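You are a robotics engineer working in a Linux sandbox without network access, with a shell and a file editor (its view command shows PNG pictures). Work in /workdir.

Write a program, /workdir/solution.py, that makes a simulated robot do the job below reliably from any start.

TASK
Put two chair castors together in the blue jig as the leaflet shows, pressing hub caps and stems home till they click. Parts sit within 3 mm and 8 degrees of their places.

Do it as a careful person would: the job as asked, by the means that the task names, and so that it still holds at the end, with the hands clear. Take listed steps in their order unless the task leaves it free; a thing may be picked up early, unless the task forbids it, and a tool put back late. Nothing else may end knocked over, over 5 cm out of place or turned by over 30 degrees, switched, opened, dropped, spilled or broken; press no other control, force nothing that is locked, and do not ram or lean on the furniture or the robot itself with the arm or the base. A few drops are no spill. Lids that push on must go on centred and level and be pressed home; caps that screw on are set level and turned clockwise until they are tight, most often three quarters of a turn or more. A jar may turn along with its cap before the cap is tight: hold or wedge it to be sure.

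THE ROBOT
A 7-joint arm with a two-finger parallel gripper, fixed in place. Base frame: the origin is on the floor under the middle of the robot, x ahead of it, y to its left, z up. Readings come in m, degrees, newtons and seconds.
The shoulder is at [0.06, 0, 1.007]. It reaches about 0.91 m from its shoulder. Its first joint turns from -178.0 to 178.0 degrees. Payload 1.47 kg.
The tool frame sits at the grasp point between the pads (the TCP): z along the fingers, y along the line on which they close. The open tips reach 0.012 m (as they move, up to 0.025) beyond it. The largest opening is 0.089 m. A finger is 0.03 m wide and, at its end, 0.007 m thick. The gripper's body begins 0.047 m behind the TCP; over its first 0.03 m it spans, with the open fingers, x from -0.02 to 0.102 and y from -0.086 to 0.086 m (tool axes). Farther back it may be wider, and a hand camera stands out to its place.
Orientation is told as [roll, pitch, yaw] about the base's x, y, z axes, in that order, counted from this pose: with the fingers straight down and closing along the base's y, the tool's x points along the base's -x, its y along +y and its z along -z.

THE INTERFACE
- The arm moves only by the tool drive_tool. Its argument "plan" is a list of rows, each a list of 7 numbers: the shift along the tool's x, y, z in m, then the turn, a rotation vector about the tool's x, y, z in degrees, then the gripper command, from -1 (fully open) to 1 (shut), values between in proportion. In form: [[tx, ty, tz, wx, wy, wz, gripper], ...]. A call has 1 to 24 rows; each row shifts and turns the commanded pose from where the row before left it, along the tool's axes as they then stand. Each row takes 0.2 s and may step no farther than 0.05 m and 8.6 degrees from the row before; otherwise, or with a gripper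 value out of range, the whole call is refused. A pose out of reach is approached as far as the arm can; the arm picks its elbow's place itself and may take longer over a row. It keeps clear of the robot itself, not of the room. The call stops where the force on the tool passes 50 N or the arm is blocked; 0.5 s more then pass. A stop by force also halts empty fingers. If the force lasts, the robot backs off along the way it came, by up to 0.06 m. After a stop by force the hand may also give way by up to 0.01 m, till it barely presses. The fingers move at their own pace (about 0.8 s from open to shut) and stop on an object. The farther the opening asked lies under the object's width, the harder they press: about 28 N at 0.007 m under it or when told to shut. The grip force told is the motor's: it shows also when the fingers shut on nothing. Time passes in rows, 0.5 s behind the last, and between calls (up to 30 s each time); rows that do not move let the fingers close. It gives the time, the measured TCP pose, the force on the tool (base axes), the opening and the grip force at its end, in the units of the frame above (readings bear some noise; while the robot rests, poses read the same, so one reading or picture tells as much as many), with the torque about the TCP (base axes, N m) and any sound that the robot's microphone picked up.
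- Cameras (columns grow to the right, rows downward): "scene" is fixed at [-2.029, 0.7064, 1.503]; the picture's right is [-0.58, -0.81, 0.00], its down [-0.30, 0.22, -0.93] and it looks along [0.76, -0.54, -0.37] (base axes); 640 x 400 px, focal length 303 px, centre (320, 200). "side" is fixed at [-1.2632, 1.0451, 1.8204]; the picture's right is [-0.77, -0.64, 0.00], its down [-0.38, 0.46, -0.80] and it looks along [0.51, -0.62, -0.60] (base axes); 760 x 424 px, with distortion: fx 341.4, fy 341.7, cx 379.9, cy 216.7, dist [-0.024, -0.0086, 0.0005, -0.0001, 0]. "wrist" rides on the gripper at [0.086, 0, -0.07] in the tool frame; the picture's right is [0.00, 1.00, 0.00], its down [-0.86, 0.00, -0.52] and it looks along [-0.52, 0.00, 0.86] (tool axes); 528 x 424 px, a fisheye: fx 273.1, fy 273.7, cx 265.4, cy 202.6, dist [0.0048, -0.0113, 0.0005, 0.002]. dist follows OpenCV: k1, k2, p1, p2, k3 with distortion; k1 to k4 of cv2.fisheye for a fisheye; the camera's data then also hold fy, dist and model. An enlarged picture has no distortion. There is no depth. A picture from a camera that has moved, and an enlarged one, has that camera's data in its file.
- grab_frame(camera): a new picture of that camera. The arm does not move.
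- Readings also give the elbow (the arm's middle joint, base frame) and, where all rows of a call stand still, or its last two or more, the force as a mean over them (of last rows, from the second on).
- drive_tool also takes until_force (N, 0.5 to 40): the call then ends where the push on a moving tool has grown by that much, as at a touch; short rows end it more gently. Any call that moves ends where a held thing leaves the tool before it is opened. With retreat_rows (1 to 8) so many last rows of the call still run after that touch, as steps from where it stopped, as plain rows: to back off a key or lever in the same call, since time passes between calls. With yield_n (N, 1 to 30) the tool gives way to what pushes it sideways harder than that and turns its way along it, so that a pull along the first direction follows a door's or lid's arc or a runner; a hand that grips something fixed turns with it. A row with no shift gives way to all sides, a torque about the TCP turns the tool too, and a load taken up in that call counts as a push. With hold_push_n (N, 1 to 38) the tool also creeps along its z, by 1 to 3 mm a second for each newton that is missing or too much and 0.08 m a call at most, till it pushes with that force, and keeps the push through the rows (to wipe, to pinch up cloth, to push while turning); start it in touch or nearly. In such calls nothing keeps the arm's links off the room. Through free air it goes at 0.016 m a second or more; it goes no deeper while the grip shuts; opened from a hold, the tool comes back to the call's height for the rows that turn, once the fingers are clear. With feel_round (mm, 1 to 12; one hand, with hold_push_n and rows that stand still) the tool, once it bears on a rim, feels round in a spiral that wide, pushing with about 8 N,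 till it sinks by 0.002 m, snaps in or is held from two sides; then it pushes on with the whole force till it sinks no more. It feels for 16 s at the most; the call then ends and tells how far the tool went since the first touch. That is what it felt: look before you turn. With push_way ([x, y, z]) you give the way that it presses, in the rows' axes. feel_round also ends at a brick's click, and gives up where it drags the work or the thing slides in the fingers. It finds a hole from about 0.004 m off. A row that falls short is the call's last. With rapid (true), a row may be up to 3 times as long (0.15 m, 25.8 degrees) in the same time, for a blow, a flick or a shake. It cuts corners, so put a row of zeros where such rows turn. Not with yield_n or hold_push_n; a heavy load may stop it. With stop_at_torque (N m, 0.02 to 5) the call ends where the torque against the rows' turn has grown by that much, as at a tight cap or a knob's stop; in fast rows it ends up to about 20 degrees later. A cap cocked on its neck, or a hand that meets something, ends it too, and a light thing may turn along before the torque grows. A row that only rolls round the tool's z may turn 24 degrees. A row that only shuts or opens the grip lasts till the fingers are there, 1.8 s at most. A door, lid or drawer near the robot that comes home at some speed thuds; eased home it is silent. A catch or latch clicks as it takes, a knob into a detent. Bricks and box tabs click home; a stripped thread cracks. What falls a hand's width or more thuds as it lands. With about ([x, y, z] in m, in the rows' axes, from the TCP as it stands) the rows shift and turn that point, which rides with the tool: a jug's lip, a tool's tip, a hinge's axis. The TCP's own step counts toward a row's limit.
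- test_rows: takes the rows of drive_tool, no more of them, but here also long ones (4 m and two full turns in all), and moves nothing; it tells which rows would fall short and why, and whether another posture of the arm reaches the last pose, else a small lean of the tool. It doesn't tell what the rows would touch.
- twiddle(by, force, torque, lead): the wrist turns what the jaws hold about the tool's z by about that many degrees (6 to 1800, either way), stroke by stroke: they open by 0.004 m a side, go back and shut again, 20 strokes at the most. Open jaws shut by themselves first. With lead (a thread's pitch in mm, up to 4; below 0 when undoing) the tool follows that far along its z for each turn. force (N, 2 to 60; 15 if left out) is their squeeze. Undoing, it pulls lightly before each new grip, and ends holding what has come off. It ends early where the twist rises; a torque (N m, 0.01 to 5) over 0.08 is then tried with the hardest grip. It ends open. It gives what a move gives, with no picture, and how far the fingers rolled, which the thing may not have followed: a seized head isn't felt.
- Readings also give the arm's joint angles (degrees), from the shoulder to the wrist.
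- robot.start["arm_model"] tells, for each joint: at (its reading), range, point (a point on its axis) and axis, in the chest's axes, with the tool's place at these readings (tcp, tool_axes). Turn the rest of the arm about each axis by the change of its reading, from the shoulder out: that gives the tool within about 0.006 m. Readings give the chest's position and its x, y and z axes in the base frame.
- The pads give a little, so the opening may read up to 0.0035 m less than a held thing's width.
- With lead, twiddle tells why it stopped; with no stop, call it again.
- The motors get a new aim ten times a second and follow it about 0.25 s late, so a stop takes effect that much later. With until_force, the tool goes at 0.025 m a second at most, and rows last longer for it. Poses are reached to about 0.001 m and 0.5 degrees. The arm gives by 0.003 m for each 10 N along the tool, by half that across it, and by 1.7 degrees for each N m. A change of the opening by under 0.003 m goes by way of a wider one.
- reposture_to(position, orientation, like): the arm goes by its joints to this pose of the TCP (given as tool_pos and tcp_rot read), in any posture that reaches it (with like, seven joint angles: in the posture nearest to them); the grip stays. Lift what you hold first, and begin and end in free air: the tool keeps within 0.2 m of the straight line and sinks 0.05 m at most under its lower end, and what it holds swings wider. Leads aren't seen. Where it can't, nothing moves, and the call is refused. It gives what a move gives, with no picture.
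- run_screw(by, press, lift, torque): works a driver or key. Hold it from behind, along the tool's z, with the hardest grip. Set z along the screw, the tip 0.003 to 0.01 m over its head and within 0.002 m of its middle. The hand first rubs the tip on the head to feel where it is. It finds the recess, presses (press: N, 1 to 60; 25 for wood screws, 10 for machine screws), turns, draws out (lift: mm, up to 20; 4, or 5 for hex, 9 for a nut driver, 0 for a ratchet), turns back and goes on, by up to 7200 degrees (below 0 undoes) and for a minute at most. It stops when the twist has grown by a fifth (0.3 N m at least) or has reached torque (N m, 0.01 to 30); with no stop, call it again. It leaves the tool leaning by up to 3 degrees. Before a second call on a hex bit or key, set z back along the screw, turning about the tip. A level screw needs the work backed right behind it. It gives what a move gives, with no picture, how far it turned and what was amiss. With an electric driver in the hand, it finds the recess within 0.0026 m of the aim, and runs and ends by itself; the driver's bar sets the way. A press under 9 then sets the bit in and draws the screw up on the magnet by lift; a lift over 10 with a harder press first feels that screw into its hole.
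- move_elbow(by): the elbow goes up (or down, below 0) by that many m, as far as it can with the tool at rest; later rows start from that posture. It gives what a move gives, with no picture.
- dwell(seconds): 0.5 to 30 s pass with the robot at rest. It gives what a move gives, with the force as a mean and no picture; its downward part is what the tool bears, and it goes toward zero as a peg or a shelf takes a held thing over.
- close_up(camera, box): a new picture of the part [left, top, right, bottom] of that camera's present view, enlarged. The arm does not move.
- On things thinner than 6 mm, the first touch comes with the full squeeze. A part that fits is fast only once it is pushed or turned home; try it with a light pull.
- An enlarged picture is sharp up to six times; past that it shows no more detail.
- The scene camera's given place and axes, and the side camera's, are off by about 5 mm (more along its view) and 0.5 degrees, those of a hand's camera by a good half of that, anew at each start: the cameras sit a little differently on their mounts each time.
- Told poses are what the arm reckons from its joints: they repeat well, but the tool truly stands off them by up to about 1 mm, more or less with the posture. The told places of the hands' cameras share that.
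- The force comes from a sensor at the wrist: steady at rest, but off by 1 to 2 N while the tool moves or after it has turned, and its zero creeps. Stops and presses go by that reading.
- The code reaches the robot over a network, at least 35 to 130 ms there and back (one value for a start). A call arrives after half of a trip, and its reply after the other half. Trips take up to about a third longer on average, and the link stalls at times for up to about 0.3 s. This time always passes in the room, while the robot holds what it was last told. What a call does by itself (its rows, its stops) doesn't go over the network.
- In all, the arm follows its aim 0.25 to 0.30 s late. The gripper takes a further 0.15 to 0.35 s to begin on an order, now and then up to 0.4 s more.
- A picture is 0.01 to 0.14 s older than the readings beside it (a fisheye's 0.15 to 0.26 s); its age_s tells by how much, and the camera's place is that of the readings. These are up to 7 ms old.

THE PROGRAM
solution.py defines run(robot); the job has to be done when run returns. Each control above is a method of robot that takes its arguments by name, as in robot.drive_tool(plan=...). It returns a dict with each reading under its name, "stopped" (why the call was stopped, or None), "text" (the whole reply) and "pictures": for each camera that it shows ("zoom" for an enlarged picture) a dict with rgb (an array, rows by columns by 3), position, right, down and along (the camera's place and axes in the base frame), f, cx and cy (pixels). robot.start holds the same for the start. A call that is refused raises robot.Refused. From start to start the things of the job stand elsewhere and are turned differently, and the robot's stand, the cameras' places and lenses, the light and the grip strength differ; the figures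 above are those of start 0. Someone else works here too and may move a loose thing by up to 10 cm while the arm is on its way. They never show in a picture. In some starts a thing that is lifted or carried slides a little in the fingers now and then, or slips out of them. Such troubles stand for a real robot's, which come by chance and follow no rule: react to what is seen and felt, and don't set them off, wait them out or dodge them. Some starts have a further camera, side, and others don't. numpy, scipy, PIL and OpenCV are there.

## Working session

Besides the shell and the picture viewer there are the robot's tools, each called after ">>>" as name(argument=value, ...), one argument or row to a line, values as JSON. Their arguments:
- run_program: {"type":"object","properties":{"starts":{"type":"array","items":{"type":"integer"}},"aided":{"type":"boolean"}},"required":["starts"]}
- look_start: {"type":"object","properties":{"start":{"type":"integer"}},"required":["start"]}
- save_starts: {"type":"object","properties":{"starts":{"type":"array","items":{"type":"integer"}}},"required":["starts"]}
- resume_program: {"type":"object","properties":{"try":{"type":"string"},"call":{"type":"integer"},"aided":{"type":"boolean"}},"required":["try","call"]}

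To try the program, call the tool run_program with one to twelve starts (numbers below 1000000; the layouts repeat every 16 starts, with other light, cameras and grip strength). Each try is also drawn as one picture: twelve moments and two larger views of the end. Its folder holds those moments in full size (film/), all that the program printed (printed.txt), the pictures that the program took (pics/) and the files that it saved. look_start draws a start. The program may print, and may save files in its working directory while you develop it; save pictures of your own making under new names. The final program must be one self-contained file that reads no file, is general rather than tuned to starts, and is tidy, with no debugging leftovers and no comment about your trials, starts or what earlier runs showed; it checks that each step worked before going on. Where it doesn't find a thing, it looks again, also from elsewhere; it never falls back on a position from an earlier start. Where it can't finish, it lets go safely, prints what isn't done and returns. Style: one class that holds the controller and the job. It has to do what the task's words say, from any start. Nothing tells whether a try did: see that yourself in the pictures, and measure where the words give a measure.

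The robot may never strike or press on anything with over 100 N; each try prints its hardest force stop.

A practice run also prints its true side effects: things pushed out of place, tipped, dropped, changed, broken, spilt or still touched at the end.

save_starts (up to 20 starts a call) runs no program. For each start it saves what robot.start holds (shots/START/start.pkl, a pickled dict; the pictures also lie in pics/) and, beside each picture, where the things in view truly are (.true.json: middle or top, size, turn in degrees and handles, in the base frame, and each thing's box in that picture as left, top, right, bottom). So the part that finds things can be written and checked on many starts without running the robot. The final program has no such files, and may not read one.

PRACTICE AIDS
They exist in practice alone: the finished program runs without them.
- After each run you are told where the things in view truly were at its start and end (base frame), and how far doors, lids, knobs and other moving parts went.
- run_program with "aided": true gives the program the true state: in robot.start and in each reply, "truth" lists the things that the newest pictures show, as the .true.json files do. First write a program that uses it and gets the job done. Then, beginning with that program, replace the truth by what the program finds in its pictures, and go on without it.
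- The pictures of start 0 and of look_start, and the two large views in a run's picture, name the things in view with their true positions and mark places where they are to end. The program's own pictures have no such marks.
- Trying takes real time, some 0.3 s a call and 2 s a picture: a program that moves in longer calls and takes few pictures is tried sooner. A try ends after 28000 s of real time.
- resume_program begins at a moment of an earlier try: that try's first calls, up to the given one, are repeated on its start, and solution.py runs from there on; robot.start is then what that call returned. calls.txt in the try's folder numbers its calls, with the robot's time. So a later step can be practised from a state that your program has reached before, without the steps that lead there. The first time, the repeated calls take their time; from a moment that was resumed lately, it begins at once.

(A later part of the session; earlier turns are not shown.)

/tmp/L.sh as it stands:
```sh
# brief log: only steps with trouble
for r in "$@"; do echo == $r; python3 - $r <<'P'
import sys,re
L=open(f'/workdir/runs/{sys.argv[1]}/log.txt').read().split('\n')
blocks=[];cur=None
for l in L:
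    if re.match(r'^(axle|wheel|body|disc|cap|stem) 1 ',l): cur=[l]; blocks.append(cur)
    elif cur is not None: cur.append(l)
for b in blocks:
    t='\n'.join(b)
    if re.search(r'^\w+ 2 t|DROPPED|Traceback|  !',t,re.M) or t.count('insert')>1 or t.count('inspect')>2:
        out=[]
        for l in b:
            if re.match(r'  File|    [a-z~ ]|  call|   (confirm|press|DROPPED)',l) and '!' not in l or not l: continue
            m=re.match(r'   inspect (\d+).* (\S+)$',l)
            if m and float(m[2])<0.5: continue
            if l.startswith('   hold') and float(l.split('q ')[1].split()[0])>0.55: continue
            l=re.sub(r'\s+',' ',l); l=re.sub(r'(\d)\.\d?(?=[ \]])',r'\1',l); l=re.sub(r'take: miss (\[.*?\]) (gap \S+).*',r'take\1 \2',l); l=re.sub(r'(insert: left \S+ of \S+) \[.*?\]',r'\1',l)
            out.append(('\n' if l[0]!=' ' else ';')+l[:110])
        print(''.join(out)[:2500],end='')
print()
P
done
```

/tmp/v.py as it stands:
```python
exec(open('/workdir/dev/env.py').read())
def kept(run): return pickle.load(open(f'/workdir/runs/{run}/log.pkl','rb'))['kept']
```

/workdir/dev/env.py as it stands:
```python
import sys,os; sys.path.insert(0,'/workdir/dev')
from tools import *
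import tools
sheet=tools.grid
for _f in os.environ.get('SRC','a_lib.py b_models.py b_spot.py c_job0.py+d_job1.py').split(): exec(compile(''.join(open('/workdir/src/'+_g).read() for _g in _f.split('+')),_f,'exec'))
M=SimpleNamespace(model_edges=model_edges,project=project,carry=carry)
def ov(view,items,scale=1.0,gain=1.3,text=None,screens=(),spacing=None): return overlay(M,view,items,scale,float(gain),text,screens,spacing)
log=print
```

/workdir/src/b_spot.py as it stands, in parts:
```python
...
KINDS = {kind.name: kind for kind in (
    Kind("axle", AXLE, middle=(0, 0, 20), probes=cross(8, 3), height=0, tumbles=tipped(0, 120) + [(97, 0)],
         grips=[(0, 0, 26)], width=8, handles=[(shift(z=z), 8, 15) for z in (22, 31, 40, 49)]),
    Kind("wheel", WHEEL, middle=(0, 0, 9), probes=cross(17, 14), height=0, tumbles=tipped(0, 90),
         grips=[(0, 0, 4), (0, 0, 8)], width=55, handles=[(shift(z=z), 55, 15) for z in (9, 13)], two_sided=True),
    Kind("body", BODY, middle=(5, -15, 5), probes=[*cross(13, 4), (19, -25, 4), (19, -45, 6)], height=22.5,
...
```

```bash
cd /workdir && bash /tmp/L.sh 016_start2 016_start4 016_start9 016_start10
```

```text
== 016_start2

axle 1 t=68; grip 10 (0, -90, 0, 12, -90); take[ 1 0 -0] gap 7; test drop 0.02 [31, 31, 53, 53, 31]
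axle 2 t=94; seek axle 40 [ 12 -94 9] merit 0.87; grip 10 (0, -90, 0, 12, -90); take[-0 -0 -0] gap 7; insert: left -0 of 4 False False; inspect 0 [-0 0 0] 0 q 0.92 0.92
axle 1 t=194; grip 6 (0, -90, 9, 12, -90); take[ 0 -1 -1] gap 7; test drop 0.14 [31, 31, 64, 64, 31]; inspect 0 [0 0 0] 0 q 0.92 0.92
axle 2 t=225; seek axle 0 [-152 90 -2] merit 0.69; examine axle [-161 72 -6] merit 0.58 tilt 99 low -2 first 0.67; grip -inf None; turn 5 (270, 120, 30, 21, 3, 11, 12); take[ 0 -0 0] gap 7; lay down [ 153 -135 24] merit -1.7
axle 3 t=280; seek axle 0 [ 163 -139 -3] merit 0.64; examine axle [ 146 -129 -4] merit 0.75 tilt 98 low 0 first 0.45; grip -inf None; turn 25 (270, 72, 77, 26, 5, -11, 12); take[ 0 -0 -0] gap 7; lay down [ 164 -129 21] merit -3.1
axle 4 t=340; seek axle 0 [ 171 -133 7] merit 0.87; grip 10 (0, -90, 0, 12, -90); take[ 0 0 -0] gap 7; insert: left 2 of 4 False False; insert: left 0 of 4 False False; inspect 0 [-0 -0 0] 0 q 0.94 0.93
wheel 1 t=449; grip 9 (0, -90, 0, 12, -90); take[-1 -0 0] gap 54; test drop 0.71 [95, 95, 81]; inspect 0 [-0 0 0] 0 q 0.89 0.90
wheel 2 t=489; seek wheel 0 [ 137 -103 2] merit 0.83; examine wheel [ 134 -104 -8] merit 0.87 tilt 16 low 2 first 0.88; grip 7 (0, -30, 0, 12, -90); take[-0 0 0] gap 54; insert: left 22 of 54 False False
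wheel 3 t=561; seek wheel 0 [99 -5 9] merit 0.85; grip 8 (0, -75, 0, 12, -90); take[-0 0 0] gap 54; insert: left -0 of 54 False False; inspect 0 [-0 0 -0] 0 q 0.94 0.91
body 1 t=618; grip 8 (0, -90, 0, 12, -90); take[-0 -0 1] gap 53; test drop 0.35 [83, 83, 63]
body 2 t=657; seek body 0 [-200 -84 15] merit 0.53; examine body [-218 -90 3] merit 0.78 tilt 21 low 12 first 0.30; grip -0 (1, -90, 9, 12, -90); take[-0 1 0] gap 53; insert: left 0 of 36 False False; inspect 0 [-1 0 0] 0 q 0.87 0.85
disc 1 t=816; grip 3 (0, -135, 0, 12, 0); take[-0 -0 -0] gap 29; test drop 0.32 [32, 32, 62, 62, 62]
disc 2 t=849; seek disc 0 [ 30 -144 7] merit 0.78; grip -1 (1, -90, 0, 12, 0); take[ 0 -1 0] gap 29; insert: left 2 of 30 False False; inspect 0 [ 0 -0 1] 0 q 0.89 0.93
disc 1 t=904; grip 3 (0, -45, 0, 12, 0); take[1 0 0 ] gap 29; test drop 0.05 [33, 33, 45, 45, 62, 62, 62]
disc 2 t=934; seek disc 0 [-86 -0 3 ] merit 0.50; examine disc [-72 8 18] merit 0.80 tilt 17 low 30 first 0.30; seek disc 40 [ -67 -196 -1] merit 0.79; examine disc [ -65 -191 4 ] merit 0.93 tilt 0 low 20 first 0.64; grip 3 (0, -45, 0, 12, 0); take[-0 -0 0 ] gap 29; insert: left 5 of 30 False False; inspect 0 [ 0 -0 0] 0 q 0.91 0.95
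wheel 1 t=1051; grip 9 (0, -90, 0, 12, -90); take[ 0 0 -0] gap 54; test drop 0.21 [94, 94, 82]
wheel 2 t=1078; seek wheel 0 [-258 -50 14] merit 0.52; examine wheel [-252 -45 10] merit 0.38 tilt 81 low -1 first 0.62; seek wheel 0 [-242 -11 14] merit 0.47; examine wheel [-245 18 22] merit 0.24 tilt 78 low 11 first 0.29; seek wheel 0 [-107 27 56] merit 0.51; examine wheel [-101 27 62] merit 0.25 tilt 87 low 51 first 0.27; seek wheel 0 [ 68 -16 15] merit 0.57; examine wheel [ 65 -24 15] merit 0.25 tilt 78 low 4 first 0.37; seek wheel 0 [166 132 34] merit 0.52; examine wheel [176 143 61] merit 0.43 tilt 88 low 49 first 0.09; seek wheel 0 [247 41 16] merit 0.65; examine wheel [254 32 19] merit 0.37 tilt 86 low 7 first 0.21; seek wheel 40 [-255 -195 -3] merit 0.81; grip 9 (0, -90, 0, 12, -90); take[-0 0 -0] gap 54; insert: left 4 of 25 False False; inspect 0 [-0 0 -0] 0 q 0.92 0.90
wheel 1 t=1293; grip 10 (0, -90, 0, 12, -90); take[ 0 -0 -0] gap 54; test drop 0.32 [44, 44, 62, 62, 81, 81, 81]
wheel 2 t=1320; seek wheel 0 [-128 -120 0] merit 0.82; examine wheel [-128 -123 -9 ] merit 0.87 tilt 16 low 0 first 0.93; grip 7 (0, -90, 12, 12, -90); take[ 1 -0 0] gap 54; insert: left 5 of 25 False False; inspect 0 [-0 -0 -0] 0 q 0.92 0.89
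cap 1 t=1390; grip 10 (0, -90, 0, 12, -90); take[ 0 -0 -0] gap 0
cap 2 t=1408
cap 3 t=1412; grip 9 (0, -75, 0, 12, -90); take[-0 -0 -0] gap 21; test drop 0.19 [38, 38, 67, 67, 82, 82, 82]
cap 4 t=1445; seek cap 0 [ 98 -84 -6] merit 0.86; grip 9 (0, -90, 3, 12, -90); take[ 0 -0 0 ] gap 22; insert: left 0 of 7 False False; inspect 0 [-0 0 1 ] 0 q 0.94 0.93; inspect 0 [-0 0 0] 0 q 0.94 0.93
cap 1 t=1513; grip 9 (0, -15, 0, 12, -90); take[-0 0 -0] gap 21; test drop 0.67 [22, 22, 44, 44, 82, 82, 82]
cap 2 t=1549; seek cap 0 [ 55 -102 -5] merit 0.82; examine cap [ 55 -103 -1] merit 0.88 tilt 179 low 2 first 0.89; grip -inf None; turn 25 (285, 144, 86, 35, 5, -11, 12); take[-72 19 -94] gap 33
cap 3 t=1585; examine cap [ 55 -103 -3] merit 0.87 tilt 179 low 1 first 0.89; grip -inf None; turn 20 (285, 160, 70, 19, 5, -11, 12); take[ -36 20 -109] gap 34
cap 4 t=1612; examine cap [ 55 -103 -1] merit 0.86 tilt 179 low 2 first 0.87; grip -inf None; turn 23 (60, 224, 70, 43, 8, 11, 12); take[1 0 0] gap 21; lay down [ 201 -121 14] merit 4.2
cap 5 t=1659; seek cap 0 [ 198 -140 -0] merit 0.58; examine cap [ 200 -133 -5 ] merit 0.85 tilt 90 low 2 first 0.47; grip -inf None; turn 25 (90, 320, 77, 50, 8, 11, 12); take[ 0 -0 0 ] gap 21; lay down [ 201 -122 14] merit 1.7
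cap 6 t=1708; seek cap 0 [ 199 -135 -2] merit 0.85; examine cap [ 199 -135 -16 ] merit 0.93 tilt 0 low 2 first 0.52; grip 10 (0, -90, 0, 12, -90); take[ 0 -0 -0] gap 22; insert: left 17 of 7 False False; insert: left 22 of 7 False False; insert: left 25 of 7 False False; insert: left 29 of 7 False False; insert: left 34 of 7 False False; insert: left 37 of 7 False False; lay down [-178 -140 11] merit 4.5
cap 7 t=1816; seek cap 0 [-111 -198 0] merit 0.56; examine cap [-114 -217 -2] merit 0.44 tilt 106 low -1 first 0.27; seek cap 0 [-114 -162 17] merit 0.55; examine cap [-118 -139 -5 ] merit 0.55 tilt 89 low -2 first 0.33; seek cap 0 [-266 -59 16] merit 0.55; examine cap [-267 -59 8 ] merit 0.33 tilt 96 low 12 first 0.26; seek cap 0 [-238 -7 -1 ] merit 0.65; examine cap [-233 -32 6] merit 0.35 tilt 105 low 9 first 0.27; seek cap 0 [-249 -46 17] merit 0.60; examine cap [-262 -63 8] merit 0.34 tilt 101 low 13 first 0.18; seek cap 0 [-244 -82 18] merit 0.53; examine cap [-255 -75 16] merit 0.32 tilt 98 low 19 first 0.30; seek cap 0 [-374 -58 41 ] merit 0.52; examine cap [-392 -70 25 ] merit 0.46 tilt 101 low 28 first 0.24; seek cap 0 [ 58 -183 -0] merit 0.50; examine cap [ 63 -183 -6] merit 0.33 tilt 36 low 2 first 0.28; seek cap 0 [255 -58 -6] merit 0.81; examine cap [257 -59 -3] merit 0.89 tilt 180 low 0 first 0.91; grip -inf None; turn 27 (0, 144, 87, 36, 3, -11, 12); take[ 0 0 -0] gap 22; lay down [ 186 -120 12] merit -2.9
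cap 8 t=2040; seek cap 0 [ 188 -123 -3] merit 0.84; examine cap [ 188 -123 -16 ] merit 0.93 tilt 0 low 1 first 0.57; grip 10 (0, -90, 0, 12, -90); take[ 0 0 -1] gap 21; insert
== 016_start4

axle 1 t=115; grip 10 (0, -90, 0, 12, -90); take[0 0 0] gap 8; ! 81 thud; test drop 0.10 [36, 36, 52, 52, 31]
axle 2 t=142
Traceback (most recent call last):
<run_path>.Stuck: no axle could be found
real 238 cpu 93
== 016_start9

axle 1 t=109; grip 9 (0, -90, 0, 12, -90); take[-0 -0 0] gap 8; test drop 0.28 [70, 70, 31]
axle 2 t=137; seek axle 0 [-79 30 49] merit 0.50; examine axle [-70 10 -4 ] merit 0.88 tilt 0 low 12 first 0.25; seek axle 0 [-70 10 16 ] merit 0.88; seek axle 0 [-301 -113 -1] merit 0.60; examine axle [-280 -114 -4] merit 0.69 tilt 98 low 0 first 0.61; grip -inf None; turn 20 (270, 80, 69, 18, 5, -11, 12); take[-0 -0 -2] gap 8; lay down [143 -48 22] merit -3.0
axle 3 t=235; seek axle 0 [150 -51 7] merit 0.85; grip 10 (0, -90, 0, 12, -90); take[ 0 0 -0] gap 8; insert: left 3 of 4 False False; insert: left 0 of 4 False False; inspect 0 [ 0 -0 0] 0 q 0.86 0.88
wheel 1 t=291; grip 9 (0, -90, 0, 12, -90); take[-0 0 -0 ] gap 54; test drop 0.38 [128, 128, 82]
wheel 2 t=321; seek wheel 0 [203 -94 2] merit 0.68; examine wheel [201 -97 -5] merit 0.86 tilt 23 low 0 first 0.87; grip 6 (0, -60, 6, 12, -90); take[-0 0 -0] gap 54; insert: left 0 of 54 False False; inspect 0 [-0 0 -0] 0 q 0.88 0.86
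disc 1 t=524; grip 3 (0, -135, 0, 12, -180); take[-0 -0 -0] gap 28; test drop 0.02 [34, 34, 48, 48, 62, 62, 62]
disc 2 t=554; seek disc 40 [ 64 -185 -1] merit 0.76; examine disc [ 61 -179 4 ] merit 0.92 tilt 0 low 20 first 0.83; grip 3 (0, -135, 0, 12, -180); take[0 0 0] gap 28; insert: left 6 of 30 False False; inspect 0 [-0 1 1] 0 q 0.84 0.87
wheel 1 t=754; grip 10 (0, -90, 0, 12, -90); take[-0 -0 0] gap 54; test drop 0.87 [95, 95, 81]
wheel 2 t=793; seek wheel 0 [ -3 -17 11] merit 0.80; grip 8 (0, -165, 0, 12, -90); take[-0 0 -0] gap 54; insert: left 3 of 25 False False; inspect 0 [-0 0 0] 0 q 0.86 0.85
stem 1 t=941; grip 10 (0, -90, 0, 12, -90); take[-0 -0 -0 ] gap 10; test drop 0.50 [39, 39, 39]
stem 2 t=974; seek stem 0 [-105 -159 -1 ] merit 0.76; examine stem [-105 -150 12 ] merit 0.86 tilt 0 low 19 first 0.57; grip -inf None; turn -8 (270, 88, -1, 2, 5, 11, 12); take[0 0 0] gap 10; lay down [-217 -129 12 ] merit 4.5
stem 3 t=1030; seek stem 0 [-226 -154 16] merit 0.65; examine stem [-220 -155 -5 ] merit 0.48 tilt 12 low -2 first 0.47; grip 10 (0, -90, 0, 12, -90); take[-0 0 1] gap 10; insert: left 1 of 18 False False; inspect 0 [-0 0 -0] 0 q 0.71 0.78
stem 1 t=1283; seek stem 0 [-210 -155 21 ] merit 0.48; examine stem [-220 -154 -2] merit 0.42 tilt 17 low 2 first 0.13
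Traceback (most recent call last):
<run_path>.Stuck: no stem could be found
real 1208 cpu 434
== 016_start10

axle 1 t=109; grip 7 (0, -90, 3, 12, -90); take[ 0 -0 0] gap 8; test drop 0.34 [82, 82, 31]; inspect 0 [-0 0 0 ] 0 q 0.93 0.90
axle 2 t=144; seek axle 0 [-225 -19 8] merit 0.64; examine axle [-222 -17 -4 ] merit 0.78 tilt 0 low 11 first 0.80; grip 9 (0, -75, 0, 12, -90); take[-1 -0 0 ] gap 8; insert: left -0 of 4 False False; inspect 0 [-0 -0 0] 0 q 0.92 0.90
body 1 t=341; grip 6 (0, -90, 9, 12, -90); take[0 0 0 ] gap 53; test drop 0.84 [32, 32, 49, 49, 67, 67, 61]
body 2 t=384; seek body 0 [-12 48 13] merit 0.51; examine body [-24 54 5 ] merit 0.68 tilt 19 low 5 first 0.67; grip -inf None; turn 0 (270, 112, 18, 5, 5, 11, 12); take[-1 -0 0] gap 20; lay down [ 212 -203 21] merit 1.7
body 3 t=499; seek body 0 [ 199 -179 -4] merit 0.71; examine body [ 197 -165 -11] merit 0.74 tilt 12 low -0 first 0.70; grip -2 (1, -90, -6, 12, -90); take[ 1 -0 -0] gap 53; insert: left -0 of 36 False False; inspect 0 [-0 -0 0] 0 q 0.79 0.78
disc 1 t=656; grip 3 (0, -45, 0, 12, -180); take[ 0 -1 -0] gap 28; test drop 0.02 [35, 35, 62, 62, 62]
disc 2 t=685; seek disc 0 [-88 3 3] merit 0.53; examine disc [-70 8 20] merit 0.82 tilt 17 low 31 first 0.27; seek disc 40 [ -65 -185 -1] merit 0.74; examine disc [ -62 -181 4 ] merit 0.87 tilt 0 low 20 first 0.66; grip 3 (0, -45, 0, 12, -180); take[-0 1 -0] gap 28; insert: left 5 of 30 False False; inspect 0 [ 0 -0 1 ] 0 q 0.88 0.92
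cap 1 t=894; grip 10 (0, -90, 0, 12, -90); take[-0 -0 0 ] gap 22; test drop 0.87 [36, 36, 62, 62, 82, 82, 82]
cap 2 t=934; seek cap 0 [-206 79 39] merit 0.56; examine cap [-229 87 55] merit 0.32 tilt 88 low 60 first 0.56; seek cap 0 [-225 7 41] merit 0.54; examine cap [-251 3 27] merit 0.21 tilt 96 low 31 first 0.09; seek cap 0 [238 6 0] merit 0.57; examine cap [232 9 20] merit 0.27 tilt 59 low 27 first 0.09; seek cap 0 [206 -16 18] merit 0.49; examine cap [212 -29 -2] merit 0.39 tilt 104 low 0 first 0.37; seek cap 0 [-208 -157 -6] merit 0.79; examine cap [-209 -158 -3] merit 0.86 tilt 179 low -0 first 0.84; grip -inf None; turn 27 (165, 144, 86, 36, 3, -11, 12); take[-0 0 -0] gap 21; lay down [ 185 -159 12] merit -1.9
cap 3 t=1063; seek cap 0 [ 198 -178 -1] merit 0.72; examine cap [ 196 -174 -5 ] merit 0.86 tilt 90 low 0 first 0.90; grip -inf None; turn 28 (270, 56, 85, 34, 8, -11, 12); take[-0 0 0] gap 21; lay down [-221 -200 12] merit -2.9
cap 4 t=1130; seek cap 0 [-223 -183 -0] merit 0.64; examine cap [-216 -183 -5 ] merit 0.90 tilt 90 low -0 first 0.35; grip -inf None; turn 26 (270, 56, 85, 34, 8, -11, 12); take[0 0 0 ] gap 21; lay down [-221 -199 12] merit -2.9
cap 5 t=1189; seek cap 0 [-225 -200 -6] merit 0.85; grip 10 (0, -90, 0, 12, -90); take[-0 0 0] gap 22; insert: left -0 of 7 False True; inspect 0 [-0 0 0] 0 q 0.90 0.88
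cap 1 t=1239; grip 10 (0, -90, 0, 12, -90); take[-0 0 0] gap 21; test drop 0.22 [39, 39, 87, 87, 82]
cap 2 t=1265; seek cap 0 [-195 -58 -6] merit 0.88; grip 10 (0, -90, 0, 12, -90); take[-0 0 0] gap 21; insert: left 0 of 7 False False; inspect 0 [0 0 1 ] 0 q 0.92 0.89; inspect 0 [0 0 0] 0 q 0.91 0.88
stem 1 t=1330; grip 10 (0, -90, 0, 12, -90); take[0 0 0] gap 10; test drop 1.04 [39, 39, 39]
stem 2 t=1366; seek stem 0 [ -35 -110 3 ] merit 0.64; examine stem [ -33 -108 -4] merit 0.80 tilt 24 low -0 first 0.60; grip 2 (0, -90, 9, 12, -90); take[ 0 -0 -0] gap 10; insert: left -0 of 18 False False; inspect 0 [ 0 1 -0] 0 q 0.76 0.77
stem 1 t=1436; grip 10 (0, -90, 0, 12, -90); take[-0 -0 0] gap 10; test drop 1.00 [40, 40, 40]
stem 2 t=1472; seek stem 0 [ 199 -185 -1] merit 0.62; examine stem [ 209 -193 -7] merit 0.86 tilt 5 low -1 first 0.38; grip 5 (1, -90, -3, 12, -90); take[-0 0 -0] gap 10; insert: left 0 of 18 False False; inspect 0 [-0 1 -0] 0 q 0.77 0.77
real 1294 cpu 444
```

```bash
cd /workdir && grep -n "call" runs/016_start2/log.txt | sed -n '8,10p;27,36p' | tr '\n' ' '; echo; grep -A1 "^wheel 2 t=489\|^wheel 3\|^cap 2 t=1549\|^cap 3 t=1585\|^cap 6" runs/016_start2/log.txt | tr '\n' ' '; echo; grep -v "stopped in row [0-9]*: the force\|held thing" runs/016_start2/spy.txt | grep -c "stopped"; grep -v "stopped in row [0-9]*: the force\|held thing" runs/016_start2/spy.txt | grep "stopped" | head -5 | cut -c1-220; head -3 runs/016_start2/calls.txt | cut -c1-300
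```

```text
70:  call 258 81:  call 287 92:  call 327 269:  call 868 277:  call 887 284:  call 903 292:  call 926 301:  call 952 321:  call 1036 346:  call 1146 366:  call 1230 391:Traceback (most recent call last): 
wheel 2 t=489   call 287 -- wheel 3 t=561   call 327 -- cap 2 t=1549   call 868 -- cap 3 t=1585   call 887 -- cap 6 t=1708   call 952 
0
1 0.1 s grab_frame
2 5.0 s drive_tool
3 5.0 s grab_frame
```

```bash
cd /workdir && awk '($1>=300 && $1<=320) || ($1>=874 && $1<=890) || ($1>=966 && $1<=985)' runs/016_start2/spy.txt | sed 's/drive_tool//' | cut -c1-140
```

```text
300  3 {} t 523.9 [0.329, 0.3703, 0.8473] [-14.3, -8.1, -166.0] F [-0.3, -0.5, -0.3] gap 0.0797  
302  1 {} t 525.4 [0.3289, 0.3703, 0.8474] [-14.3, -8.1, -165.9] F [-0.3, -0.4, -0.2] gap 0.0667  
303  5 {} t 527.0 [0.3286, 0.369, 0.8017] [-14.3, -8.2, -165.9] F [-0.3, -0.3, -0.3] gap 0.0667  
304  11 {'until_force': 5} t 529.9 [0.3281, 0.3688, 0.7614] [-14.3, -8.1, -166.0] F [0.7, -0.3, 1.4] gap 0.0667  
305  1 {} t 531.6 [0.3279, 0.3687, 0.7623] [-14.3, -8.1, -166.0] F [-0.2, -0.6, 2.7] gap 0.0547  
306  4 {} t 533.1 [0.3278, 0.3681, 0.7744] [-14.3, -8.1, -166.0] F [0.1, -0.2, -0.4] gap 0.0547  
307  4 {} t 534.6 [0.3268, 0.3688, 0.806] [-14.3, -8.1, -165.9] F [0.2, -0.2, -0.7] gap 0.0547  
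308  5 {} t 536.3 [0.334, 0.421, 0.8066] [-9.1, -5.2, -155.1] F [0.2, 0.3, -0.3] gap 0.0547  
309  1 {} t 537.2 [0.3334, 0.4216, 0.8086] [-9.1, -5.1, -154.6] F [-0.1, -0.2, 0.1] gap 0.0547  
310  5 {} t 539.5 [0.34, 0.4664, 0.8097] [-5.1, -2.5, -144.6] F [-0.1, 0.1, -0.3] gap 0.0547  
311  4 {} t 540.3 [0.3397, 0.4664, 0.8095] [-5.1, -2.5, -144.5] F [-0.1, -0.2, -0.3] gap 0.0547  
312  5 {} t 541.1 [0.3406, 0.4667, 0.8103] [-5.1, -2.5, -144.5] F [0.1, -0.1, -0.2] gap 0.0547  
313  7 {} t 542.0 [0.3411, 0.4665, 0.8101] [-5.1, -2.5, -144.5] F [-0.3, -0.2, -0.3] gap 0.0547  
315  6 {} t 543.1 [0.3422, 0.4669, 0.8111] [-5.1, -1.9, -144.6] F [0.0, 0.2, -0.1] gap 0.0547  
316  15 {'until_force': 5} t 544.4 [0.3423, 0.466, 0.8119] [-5.1, -2.0, -144.0] F [-0.2, -0.1, 0.2] gap 0.0547  
317  24 {'until_force': 6} t 549.8 [0.362, 0.4707, 0.7974] [-4.6, 0.0, -144.1] F [0.2, 0.0, -0.4] gap 0.0547  
318  10 {'until_force': 6} t 551.9 [0.3673, 0.4713, 0.7926] [-4.6, 0.9, -144.1] F [-0.1, -0.2, -0.4] gap 0.0547  
319  1 {} t 553.5 [0.3674, 0.4713, 0.7926] [-4.6, 1.0, -143.6] F [0.2, 0.0, -0.5] gap 0.0619  
320  6 {} t 555.3 [0.3679, 0.4713, 0.8441] [-4.6, 1.0, -143.6] F [-0.1, 0.0, -0.7] gap 0.0619  
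874  8 {} t 1564.6 [0.244, 0.4048, 0.886] [0.0, 0.1, -134.6] F [-0.3, 0.2, 0.2] gap 0.0888  
877  12 {} t 1569.2 [0.2544, 0.4548, 0.8874] [0.4, 0.3, -67.4] F [0.0, 0.2, -0.1] gap 0.0888  
878  7 {} t 1570.2 [0.2565, 0.4557, 0.8848] [0.4, 0.2, -66.5] F [-0.1, 0.0, -0.4] gap 0.0888  
880  17 {} t 1578.1 [0.2578, 0.4549, 0.8853] [0.6, -0.2, -65.4] F [0.0, -0.2, -0.2] gap 0.0797  
881  19 {} t 1579.2 [0.2584, 0.4538, 0.8851] [0.6, -0.2, -64.6] F [0.1, -0.2, -0.2] gap 0.0797  
883  1 {} t 1581.0 [0.2586, 0.4539, 0.8853] [0.6, -0.2, -64.7] F [0.0, 0.0, -0.2] gap 0.0336  
884  17 {} t 1582.1 [0.261, 0.4511, 0.8837] [0.7, -0.9, -62.9] F [0.3, 0.1, -0.4] gap 0.0336  
885  24 {'until_force': 5} t 1583.3 [0.2631, 0.45, 0.8817] [1.1, -1.3, -61.1] F [-0.3, -0.2, 0.0] gap 0.0336  
886  3 {'until_force': 5} t 1584.2 [0.2646, 0.4501, 0.8806] [1.7, -1.7, -60.7] F [0.5, 0.2, 0.5] gap 0.0336  
887  1 {} t 1585.1 [0.2643, 0.4501, 0.8804] [1.7, -1.7, -60.6] F [0.5, 0.3, -0.1] gap 0.0336  
888  1 {} t 1586.8 [0.2642, 0.4502, 0.8834] [1.7, -1.7, -60.6] F [0.2, 0.0, 0.2] gap 0.0888  
889  12 {} t 1589.9 [0.2436, 0.4052, 0.8831] [-0.2, -0.2, -135.4] F [0.0, 0.0, 0.5] gap 0.0888  
890  4 {} t 1591.3 [0.2439, 0.404, 0.8844] [-0.2, -0.2, -134.8] F [-0.3, 0.1, 0.6] gap 0.0888  
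967  1 {} t 1735.4 [0.3481, 0.3066, 0.8432] [0.1, 0.3, -134.7] F [-0.1, 0.0, 0.5] gap 0.0341  
968  5 {} t 1737.1 [0.3484, 0.3049, 0.7945] [0.1, 0.0, -134.7] F [0.2, 0.3, 0.2] gap 0.0341  
969  10 {'until_force': 5} t 1739.7 [0.3484, 0.306, 0.7562] [0.1, 0.1, -134.7] F [0.3, -0.1, 0.0] gap 0.0341  
970  1 {} t 1741.0 [0.3482, 0.306, 0.7564] [0.0, 0.1, -134.7] F [-0.2, 0.1, 0.7] gap 0.0221  
971  4 {} t 1742.4 [0.3485, 0.3055, 0.7681] [0.1, 0.1, -134.7] F [0.2, 0.0, 0.0] gap 0.0221  
972  1 {} t 1743.3 [0.348, 0.3252, 0.7676] [0.1, 0.0, -134.8] F [0.0, -0.4, 0.1] gap 0.0221  
973  4 {} t 1744.8 [0.3479, 0.3258, 0.8005] [0.1, 0.1, -134.7] F [-0.5, 0.0, -0.2] gap 0.0221  
974  7 {} t 1746.8 [0.3473, 0.4255, 0.8019] [0.0, 0.0, -134.8] F [-0.6, 0.0, 0.4] gap 0.0221  
975  1 {} t 1747.6 [0.3469, 0.4248, 0.8197] [0.0, 0.1, -134.7] F [0.1, -0.1, 0.2] gap 0.0221  
976  4 {} t 1749.1 [0.3453, 0.4549, 0.8198] [0.0, 0.0, -134.7] F [-0.2, -0.4, 0.1] gap 0.0221  
977  1 {} t 1750.0 [0.3474, 0.4555, 0.8377] [0.0, 0.1, -134.7] F [-0.1, 0.1, 0.4] gap 0.0221  
978  5 {} t 1751.2 [0.3472, 0.4555, 0.8376] [0.0, 0.1, -135.2] F [-0.2, -0.1, 0.4] gap 0.0221  
979  7 {} t 1752.1 [0.3471, 0.4555, 0.8376] [0.0, 0.1, -135.2] F [0.1, -0.3, 0.1] gap 0.0221  
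981  6 {} t 1753.2 [0.3482, 0.4561, 0.8378] [0.0, 0.1, -135.2] F [-0.4, -0.2, 0.1] gap 0.0221  
982  17 {'until_force': 5} t 1754.4 [0.3506, 0.4571, 0.8387] [-0.5, 0.2, -135.7] F [0.2, -0.1, -0.5] gap 0.0221  
983  24 {'until_force': 6} t 1756.8 [0.3538, 0.4601, 0.8367] [-0.8, 0.9, -136.7] F [0.2, 0.0, 0.8] gap 0.0221  
984  9 {'until_force': 6} t 1758.5 [0.359, 0.4617, 0.8356] [-0.8, 1.3, -137.7] F [-0.2, 0.3, -0.3] gap 0.0221  
985  4 {} t 1759.9 [0.3588, 0.4614, 0.8434] [-0.7, 1.3, -137.8] F [-0.1, 0.1, -0.2] gap 0.0221  
```

```bash
cd /workdir && cat > solution.py <<'E'
import numpy as np
def run(robot):
    s=robot.start
    print({k:v for k,v in s.items() if k not in('pictures','text','arm_model')})
    print(s.get('arm_model',{}).get('range'))
    rows=[[0.015,-0.015,0,0,0,0,1.0]]*3
    print(robot.test_rows(plan=rows)['text'][:900])
    r=robot.drive_tool(plan=rows); print(r['text'][:1200]); print([k for k in r])
E
python - <<'E'
import pickle
s=pickle.load(open('/workdir/shots/2/start.pkl','rb')); print(s['arm_model']['range'], s['joint angles'], s['arm_model']['axis'])
E
```

```text
[[-175.0, 175.0], [-116.0, 118.0], [-175.0, 175.0], [-3.0, 181.0], [-175.0, 175.0], [-95.0, 178.0], [-175.0, 175.0]] [61.2, 1.8, 3.6, 107.1, -0.1, 71.2, -115.3] [[0.0, 0.0, 1.0], [-0.8762, 0.482, 0.0], [0.0147, 0.0268, 0.9995], [-0.9047, 0.4261, 0.0019], [0.4028, 0.8567, -0.3222], [-0.9049, 0.4257, 0.0006], [-0.0006, 0.0, -1.0]]
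```

>>> resume_program(
  try="016_start2",
  call=310,
)

```text
start 2: the program ran to its end; ended at 540 s after 2 calls; force stops 0; side effects: castor low1 is still touched; picture: runs/017_start2/film.png
truly, at the start (base frame, m): castor axle middle [0.231, 0.708, 0.759], turned 75.0 degrees; grey castor wheel middle [0.06, 0.552, 0.739], turned -45.0 degrees; grey castor wheel middle [-0.02, 0.585, 0.739], turned -148.0 degrees; castor body middle [0.107, 0.656, 0.757], turned -18.0 degrees; brake disc middle [0.121, 0.453, 0.752], turned -42.0 degrees; castor axle middle [0.244, 0.467, 0.759], turned -60.0 degrees; grey castor wheel middle [0.343, 0.224, 0.739], turned 7.0 degrees; grey castor wheel middle [0.444, 0.302, 0.739], turned -120.0 degrees; castor body middle [0.464, 0.434, 0.757], turned -43.0 degrees; brake disc middle [0.214, 0.371, 0.752], turned -42.0 degrees; hub cap middle [0.365, 0.363, 0.736], turned -46.0 degrees; castor stem middle [0.1, 0.494, 0.758], turned -42.0 degrees; hub cap middle [0.315, 0.4, 0.736], turned 167.0 degrees; castor stem middle [0.256, 0.354, 0.758], turned -42.0 degrees; castor parts board middle [0.178, 0.424, 0.743], turned -42.0 degrees; body rest middle [0.468, 0.438, 0.745], turned -43.0 degrees
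truly, at the end (base frame, m): castor axle middle [0.345, 0.514, 0.771], turned -36.0 degrees; grey castor wheel middle [0.06, 0.552, 0.739], turned -45.0 degrees; grey castor wheel middle [-0.02, 0.585, 0.739], turned -148.0 degrees; castor body middle [0.107, 0.656, 0.757], turned -18.0 degrees; brake disc middle [0.121, 0.453, 0.752], turned -42.0 degrees; castor axle middle [0.26, 0.6, 0.771], turned -72.0 degrees; grey castor wheel middle [0.338, 0.468, 0.793], turned -57.0 degrees; grey castor wheel middle [0.259, 0.599, 0.755], turned -121.0 degrees; castor body middle [0.464, 0.434, 0.757], turned -43.0 degrees; brake disc middle [0.214, 0.371, 0.752], turned -42.0 degrees; hub cap middle [0.365, 0.363, 0.736], turned -46.0 degrees; castor stem middle [0.1, 0.494, 0.758], turned -42.0 degrees; castor stem middle [0.256, 0.354, 0.758], turned -42.0 degrees; body rest middle [0.468, 0.438, 0.745], turned -43.0 degrees; castor parts board middle [0.178, 0.424, 0.743], turned -42.0 degrees; leaflet middle [0.536, 0.66, 0.863], turned -48.0 degrees
{'stopped': None, 't': 539.5, 'tool_pos': [0.34, 0.4664, 0.8098], 'tcp_rot': [-5.1, -2.5, -144.6], 'wrist_force': [-0.1, 0.1, -0.3], 'torque': [-0.01, -0.02, 0.0], 'finger_gap': 0.0547, 'grasp_force': 19.3, 'joint angles': [175.4, -79.7, -91.0, 104.2, -75.8, 83.1, 63.4], 'elbow': [0.352, 0.0291, 1.058], "joints allow a turn about the tool's z of": [0.0, 0.0], 'chest position': [0.0, -0.0001, 1.007], 'chest axes': [[1.0, 0.0, 0.0], [0.0, 1.0, 0.0], [0.0, 0.0, 1.0]]}
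[[-175.0, 175.0], [-116.0, 118.0], [-175.0, 175.0], [-3.0, 181.0], [-175.0, 175.0], [-95.0, 178.0], [-175.0, 175.0]]
would fall short: row 1, 2, 3 (row 1: joint 1 at its end (1 is at the shoulder); short by 0.023 m and 0.0 degrees; another posture of the arm reaches the last pose)
t: 540.4
tool_pos: [0.3397, 0.4664, 0.8096]
tcp_rot: [-5.1, -2.5, -144.5]
wrist_force: [-0.1, -0.3, -0.3]
torque: [0.05, -0.01, -0.01]
finger_gap: 0.0547
grasp_force: 19.3
joint angles: [175.4, -79.7, -91.0, 104.2, -75.8, 83.0, 63.4]
elbow: [0.352, 0.0291, 1.058]
out of reach, approached as far as the arm can: row 1 (row 1: joint 1 at its end (1 is at the shoulder); short by 0.023 m and 0.0 degrees)
joints allow a turn about the tool's z of: [110.0, -240.0]
chest position: [0.0, -0.0001, 1.007]
chest axes: [[1.0, 0.0, 0.0], [0.0, 1.0, 0.0], [0.0, 0.0, 1.0]]
['stopped', 'text', 't', 'tool_pos', 'tcp_rot', 'wrist_force', 'torque', 'finger_gap', 'grasp_force', 'joint angles', 'elbow', 'out of reach, approached as far as the arm can', "joints allow a turn about the tool's z of", 'chest position', 'chest axes', 'pictures']
```

```bash
cd /workdir && cat > solution.py <<'E'
import numpy as np
def run(robot):
    def show(r): print(r['t'],r['tool_pos'],r['tcp_rot'],r['joint angles'],r['elbow'],r['finger_gap'],r['stopped'],[k for k in r if 'reach' in k or 'elbow' in k])
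    show(robot.start)
    for by in (0.3,0.3):
        try: r=robot.move_elbow(by=by); show(r); print(r['text'][-500:])
        except robot.Refused as e: print('refused',e)
    rows=[[0.0,0.0,-0.01,0,0,0,1.0]]*3
    show(robot.drive_tool(plan=rows))
E
```

```text
(no output)
```

>>> resume_program(
  try="016_start2",
  call=310,
)

```text
start 2: the program ran to its end; ended at 542 s after 3 calls; force stops 0; side effects: castor low1 is still touched; picture: runs/018_start2/film.png
truly, at the start (base frame, m): castor axle middle [0.231, 0.708, 0.759], turned 75.0 degrees; grey castor wheel middle [0.06, 0.552, 0.739], turned -45.0 degrees; grey castor wheel middle [-0.02, 0.585, 0.739], turned -148.0 degrees; castor body middle [0.107, 0.656, 0.757], turned -18.0 degrees; brake disc middle [0.121, 0.453, 0.752], turned -42.0 degrees; castor axle middle [0.244, 0.467, 0.759], turned -60.0 degrees; grey castor wheel middle [0.343, 0.224, 0.739], turned 7.0 degrees; grey castor wheel middle [0.444, 0.302, 0.739], turned -120.0 degrees; castor body middle [0.464, 0.434, 0.757], turned -43.0 degrees; brake disc middle [0.214, 0.371, 0.752], turned -42.0 degrees; hub cap middle [0.365, 0.363, 0.736], turned -46.0 degrees; castor stem middle [0.1, 0.494, 0.758], turned -42.0 degrees; hub cap middle [0.315, 0.4, 0.736], turned 167.0 degrees; castor stem middle [0.256, 0.354, 0.758], turned -42.0 degrees; castor parts board middle [0.178, 0.424, 0.743], turned -42.0 degrees; body rest middle [0.468, 0.438, 0.745], turned -43.0 degrees
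truly, at the end (base frame, m): castor axle middle [0.345, 0.514, 0.771], turned -36.0 degrees; grey castor wheel middle [0.06, 0.552, 0.739], turned -45.0 degrees; grey castor wheel middle [-0.02, 0.585, 0.739], turned -148.0 degrees; castor body middle [0.107, 0.656, 0.757], turned -18.0 degrees; brake disc middle [0.121, 0.453, 0.752], turned -42.0 degrees; castor axle middle [0.26, 0.6, 0.771], turned -72.0 degrees; grey castor wheel middle [0.338, 0.468, 0.793], turned -57.0 degrees; grey castor wheel middle [0.259, 0.599, 0.755], turned -121.0 degrees; castor body middle [0.464, 0.434, 0.757], turned -43.0 degrees; brake disc middle [0.214, 0.371, 0.752], turned -42.0 degrees; hub cap middle [0.365, 0.363, 0.736], turned -46.0 degrees; castor stem middle [0.1, 0.494, 0.758], turned -42.0 degrees; castor stem middle [0.256, 0.354, 0.758], turned -42.0 degrees; body rest middle [0.468, 0.438, 0.745], turned -43.0 degrees; castor parts board middle [0.178, 0.424, 0.743], turned -42.0 degrees; leaflet middle [0.536, 0.66, 0.863], turned -48.0 degrees
539.5 [0.34, 0.4664, 0.8098] [-5.1, -2.5, -144.6] [175.4, -79.7, -91.0, 104.2, -75.8, 83.1, 63.4] [0.352, 0.0291, 1.058] 0.0547 None ['elbow']
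540.4 [0.3397, 0.4664, 0.8096] [-5.1, -2.5, -144.5] [175.4, -79.7, -91.0, 104.2, -75.8, 83.0, 63.4] [0.352, 0.0291, 1.058] 0.0547 None ['elbow', 'out of reach, approached as far as the arm can']
t: 540.4
tool_pos: [0.3397, 0.4664, 0.8096]
tcp_rot: [-5.1, -2.5, -144.5]
wrist_force: [-0.3, -0.3, -0.3]
torque: [0.05, -0.04, -0.01]
finger_gap: 0.0547
grasp_force: 19.3
joint angles: [175.4, -79.7, -91.0, 104.2, -75.8, 83.0, 63.4]
elbow: [0.352, 0.0291, 1.058]
out of reach, approached as far as the arm can: row 1
chest position: [0.0, -0.0001, 1.007]
chest axes: [[1.0, 0.0, 0.0], [0.0, 1.0, 0.0], [0.0, 0.0, 1.0]]
541.3 [0.3397, 0.4664, 0.8095] [-5.1, -2.5, -144.5] [175.4, -79.7, -91.0, 104.2, -75.8, 83.0, 63.4] [0.352, 0.0291, 1.058] 0.0547 None ['elbow', 'out of reach, approached as far as the arm can']
t: 541.3
tool_pos: [0.3397, 0.4664, 0.8095]
tcp_rot: [-5.1, -2.5, -144.5]
wrist_force: [-0.2, -0.3, -0.3]
torque: [0.05, -0.03, -0.02]
finger_gap: 0.0547
grasp_force: 19.6
joint angles: [175.4, -79.7, -91.0, 104.2, -75.8, 83.0, 63.4]
elbow: [0.352, 0.0291, 1.058]
out of reach, approached as far as the arm can: row 1
chest position: [0.0, -0.0001, 1.007]
chest axes: [[1.0, 0.0, 0.0], [0.0, 1.0, 0.0], [0.0, 0.0, 1.0]]
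542.2 [0.3397, 0.4664, 0.8096] [-5.1, -2.5, -144.5] [175.4, -79.7, -91.0, 104.2, -75.8, 83.0, 63.4] [0.352, 0.0291, 1.058] 0.0547 None ['elbow', 'out of reach, approached as far as the arm can']
```

```bash
cd /workdir && cat > /tmp/1.py <<'E'
exec(open('/tmp/v.py').read())
K=kept('016_start9')
E=[k for k in K if k[0]=='examine' and k[2]=='stem']
ims=[ov(v,[(KINDS[k].solids,p)],1.0,text=f'{t} {k} {n}',spacing=0.0015) for t,v,k,p,tool,gap,n in E[2:6]]
K=kept('016_start2')
E=[k for k in K if k[0]=='examine' and k[2]=='axle']
ims+=[ov(v,[(KINDS[k].solids,p)],1.0,text=f'{t} {k} {n}',spacing=0.0015) for t,v,k,p,tool,gap,n in E[0:2]]
E=[k for k in K if k[0]=='seek' and k[2] in('wheel','cap')]
for t,v,k,p,tool,gap,n in (E[3],E[-8]):
    w=SimpleNamespace(**vars(v)); w.rgb=(v.rgb*(0.35+0.65*v.mask)).astype(np.uint8); ims.append(ov(w,[],1.0,text=f'{t} {k} {n}'))
sheet(ims,4,size=400)
E
python /tmp/1.py
```

```text
(no output)
```

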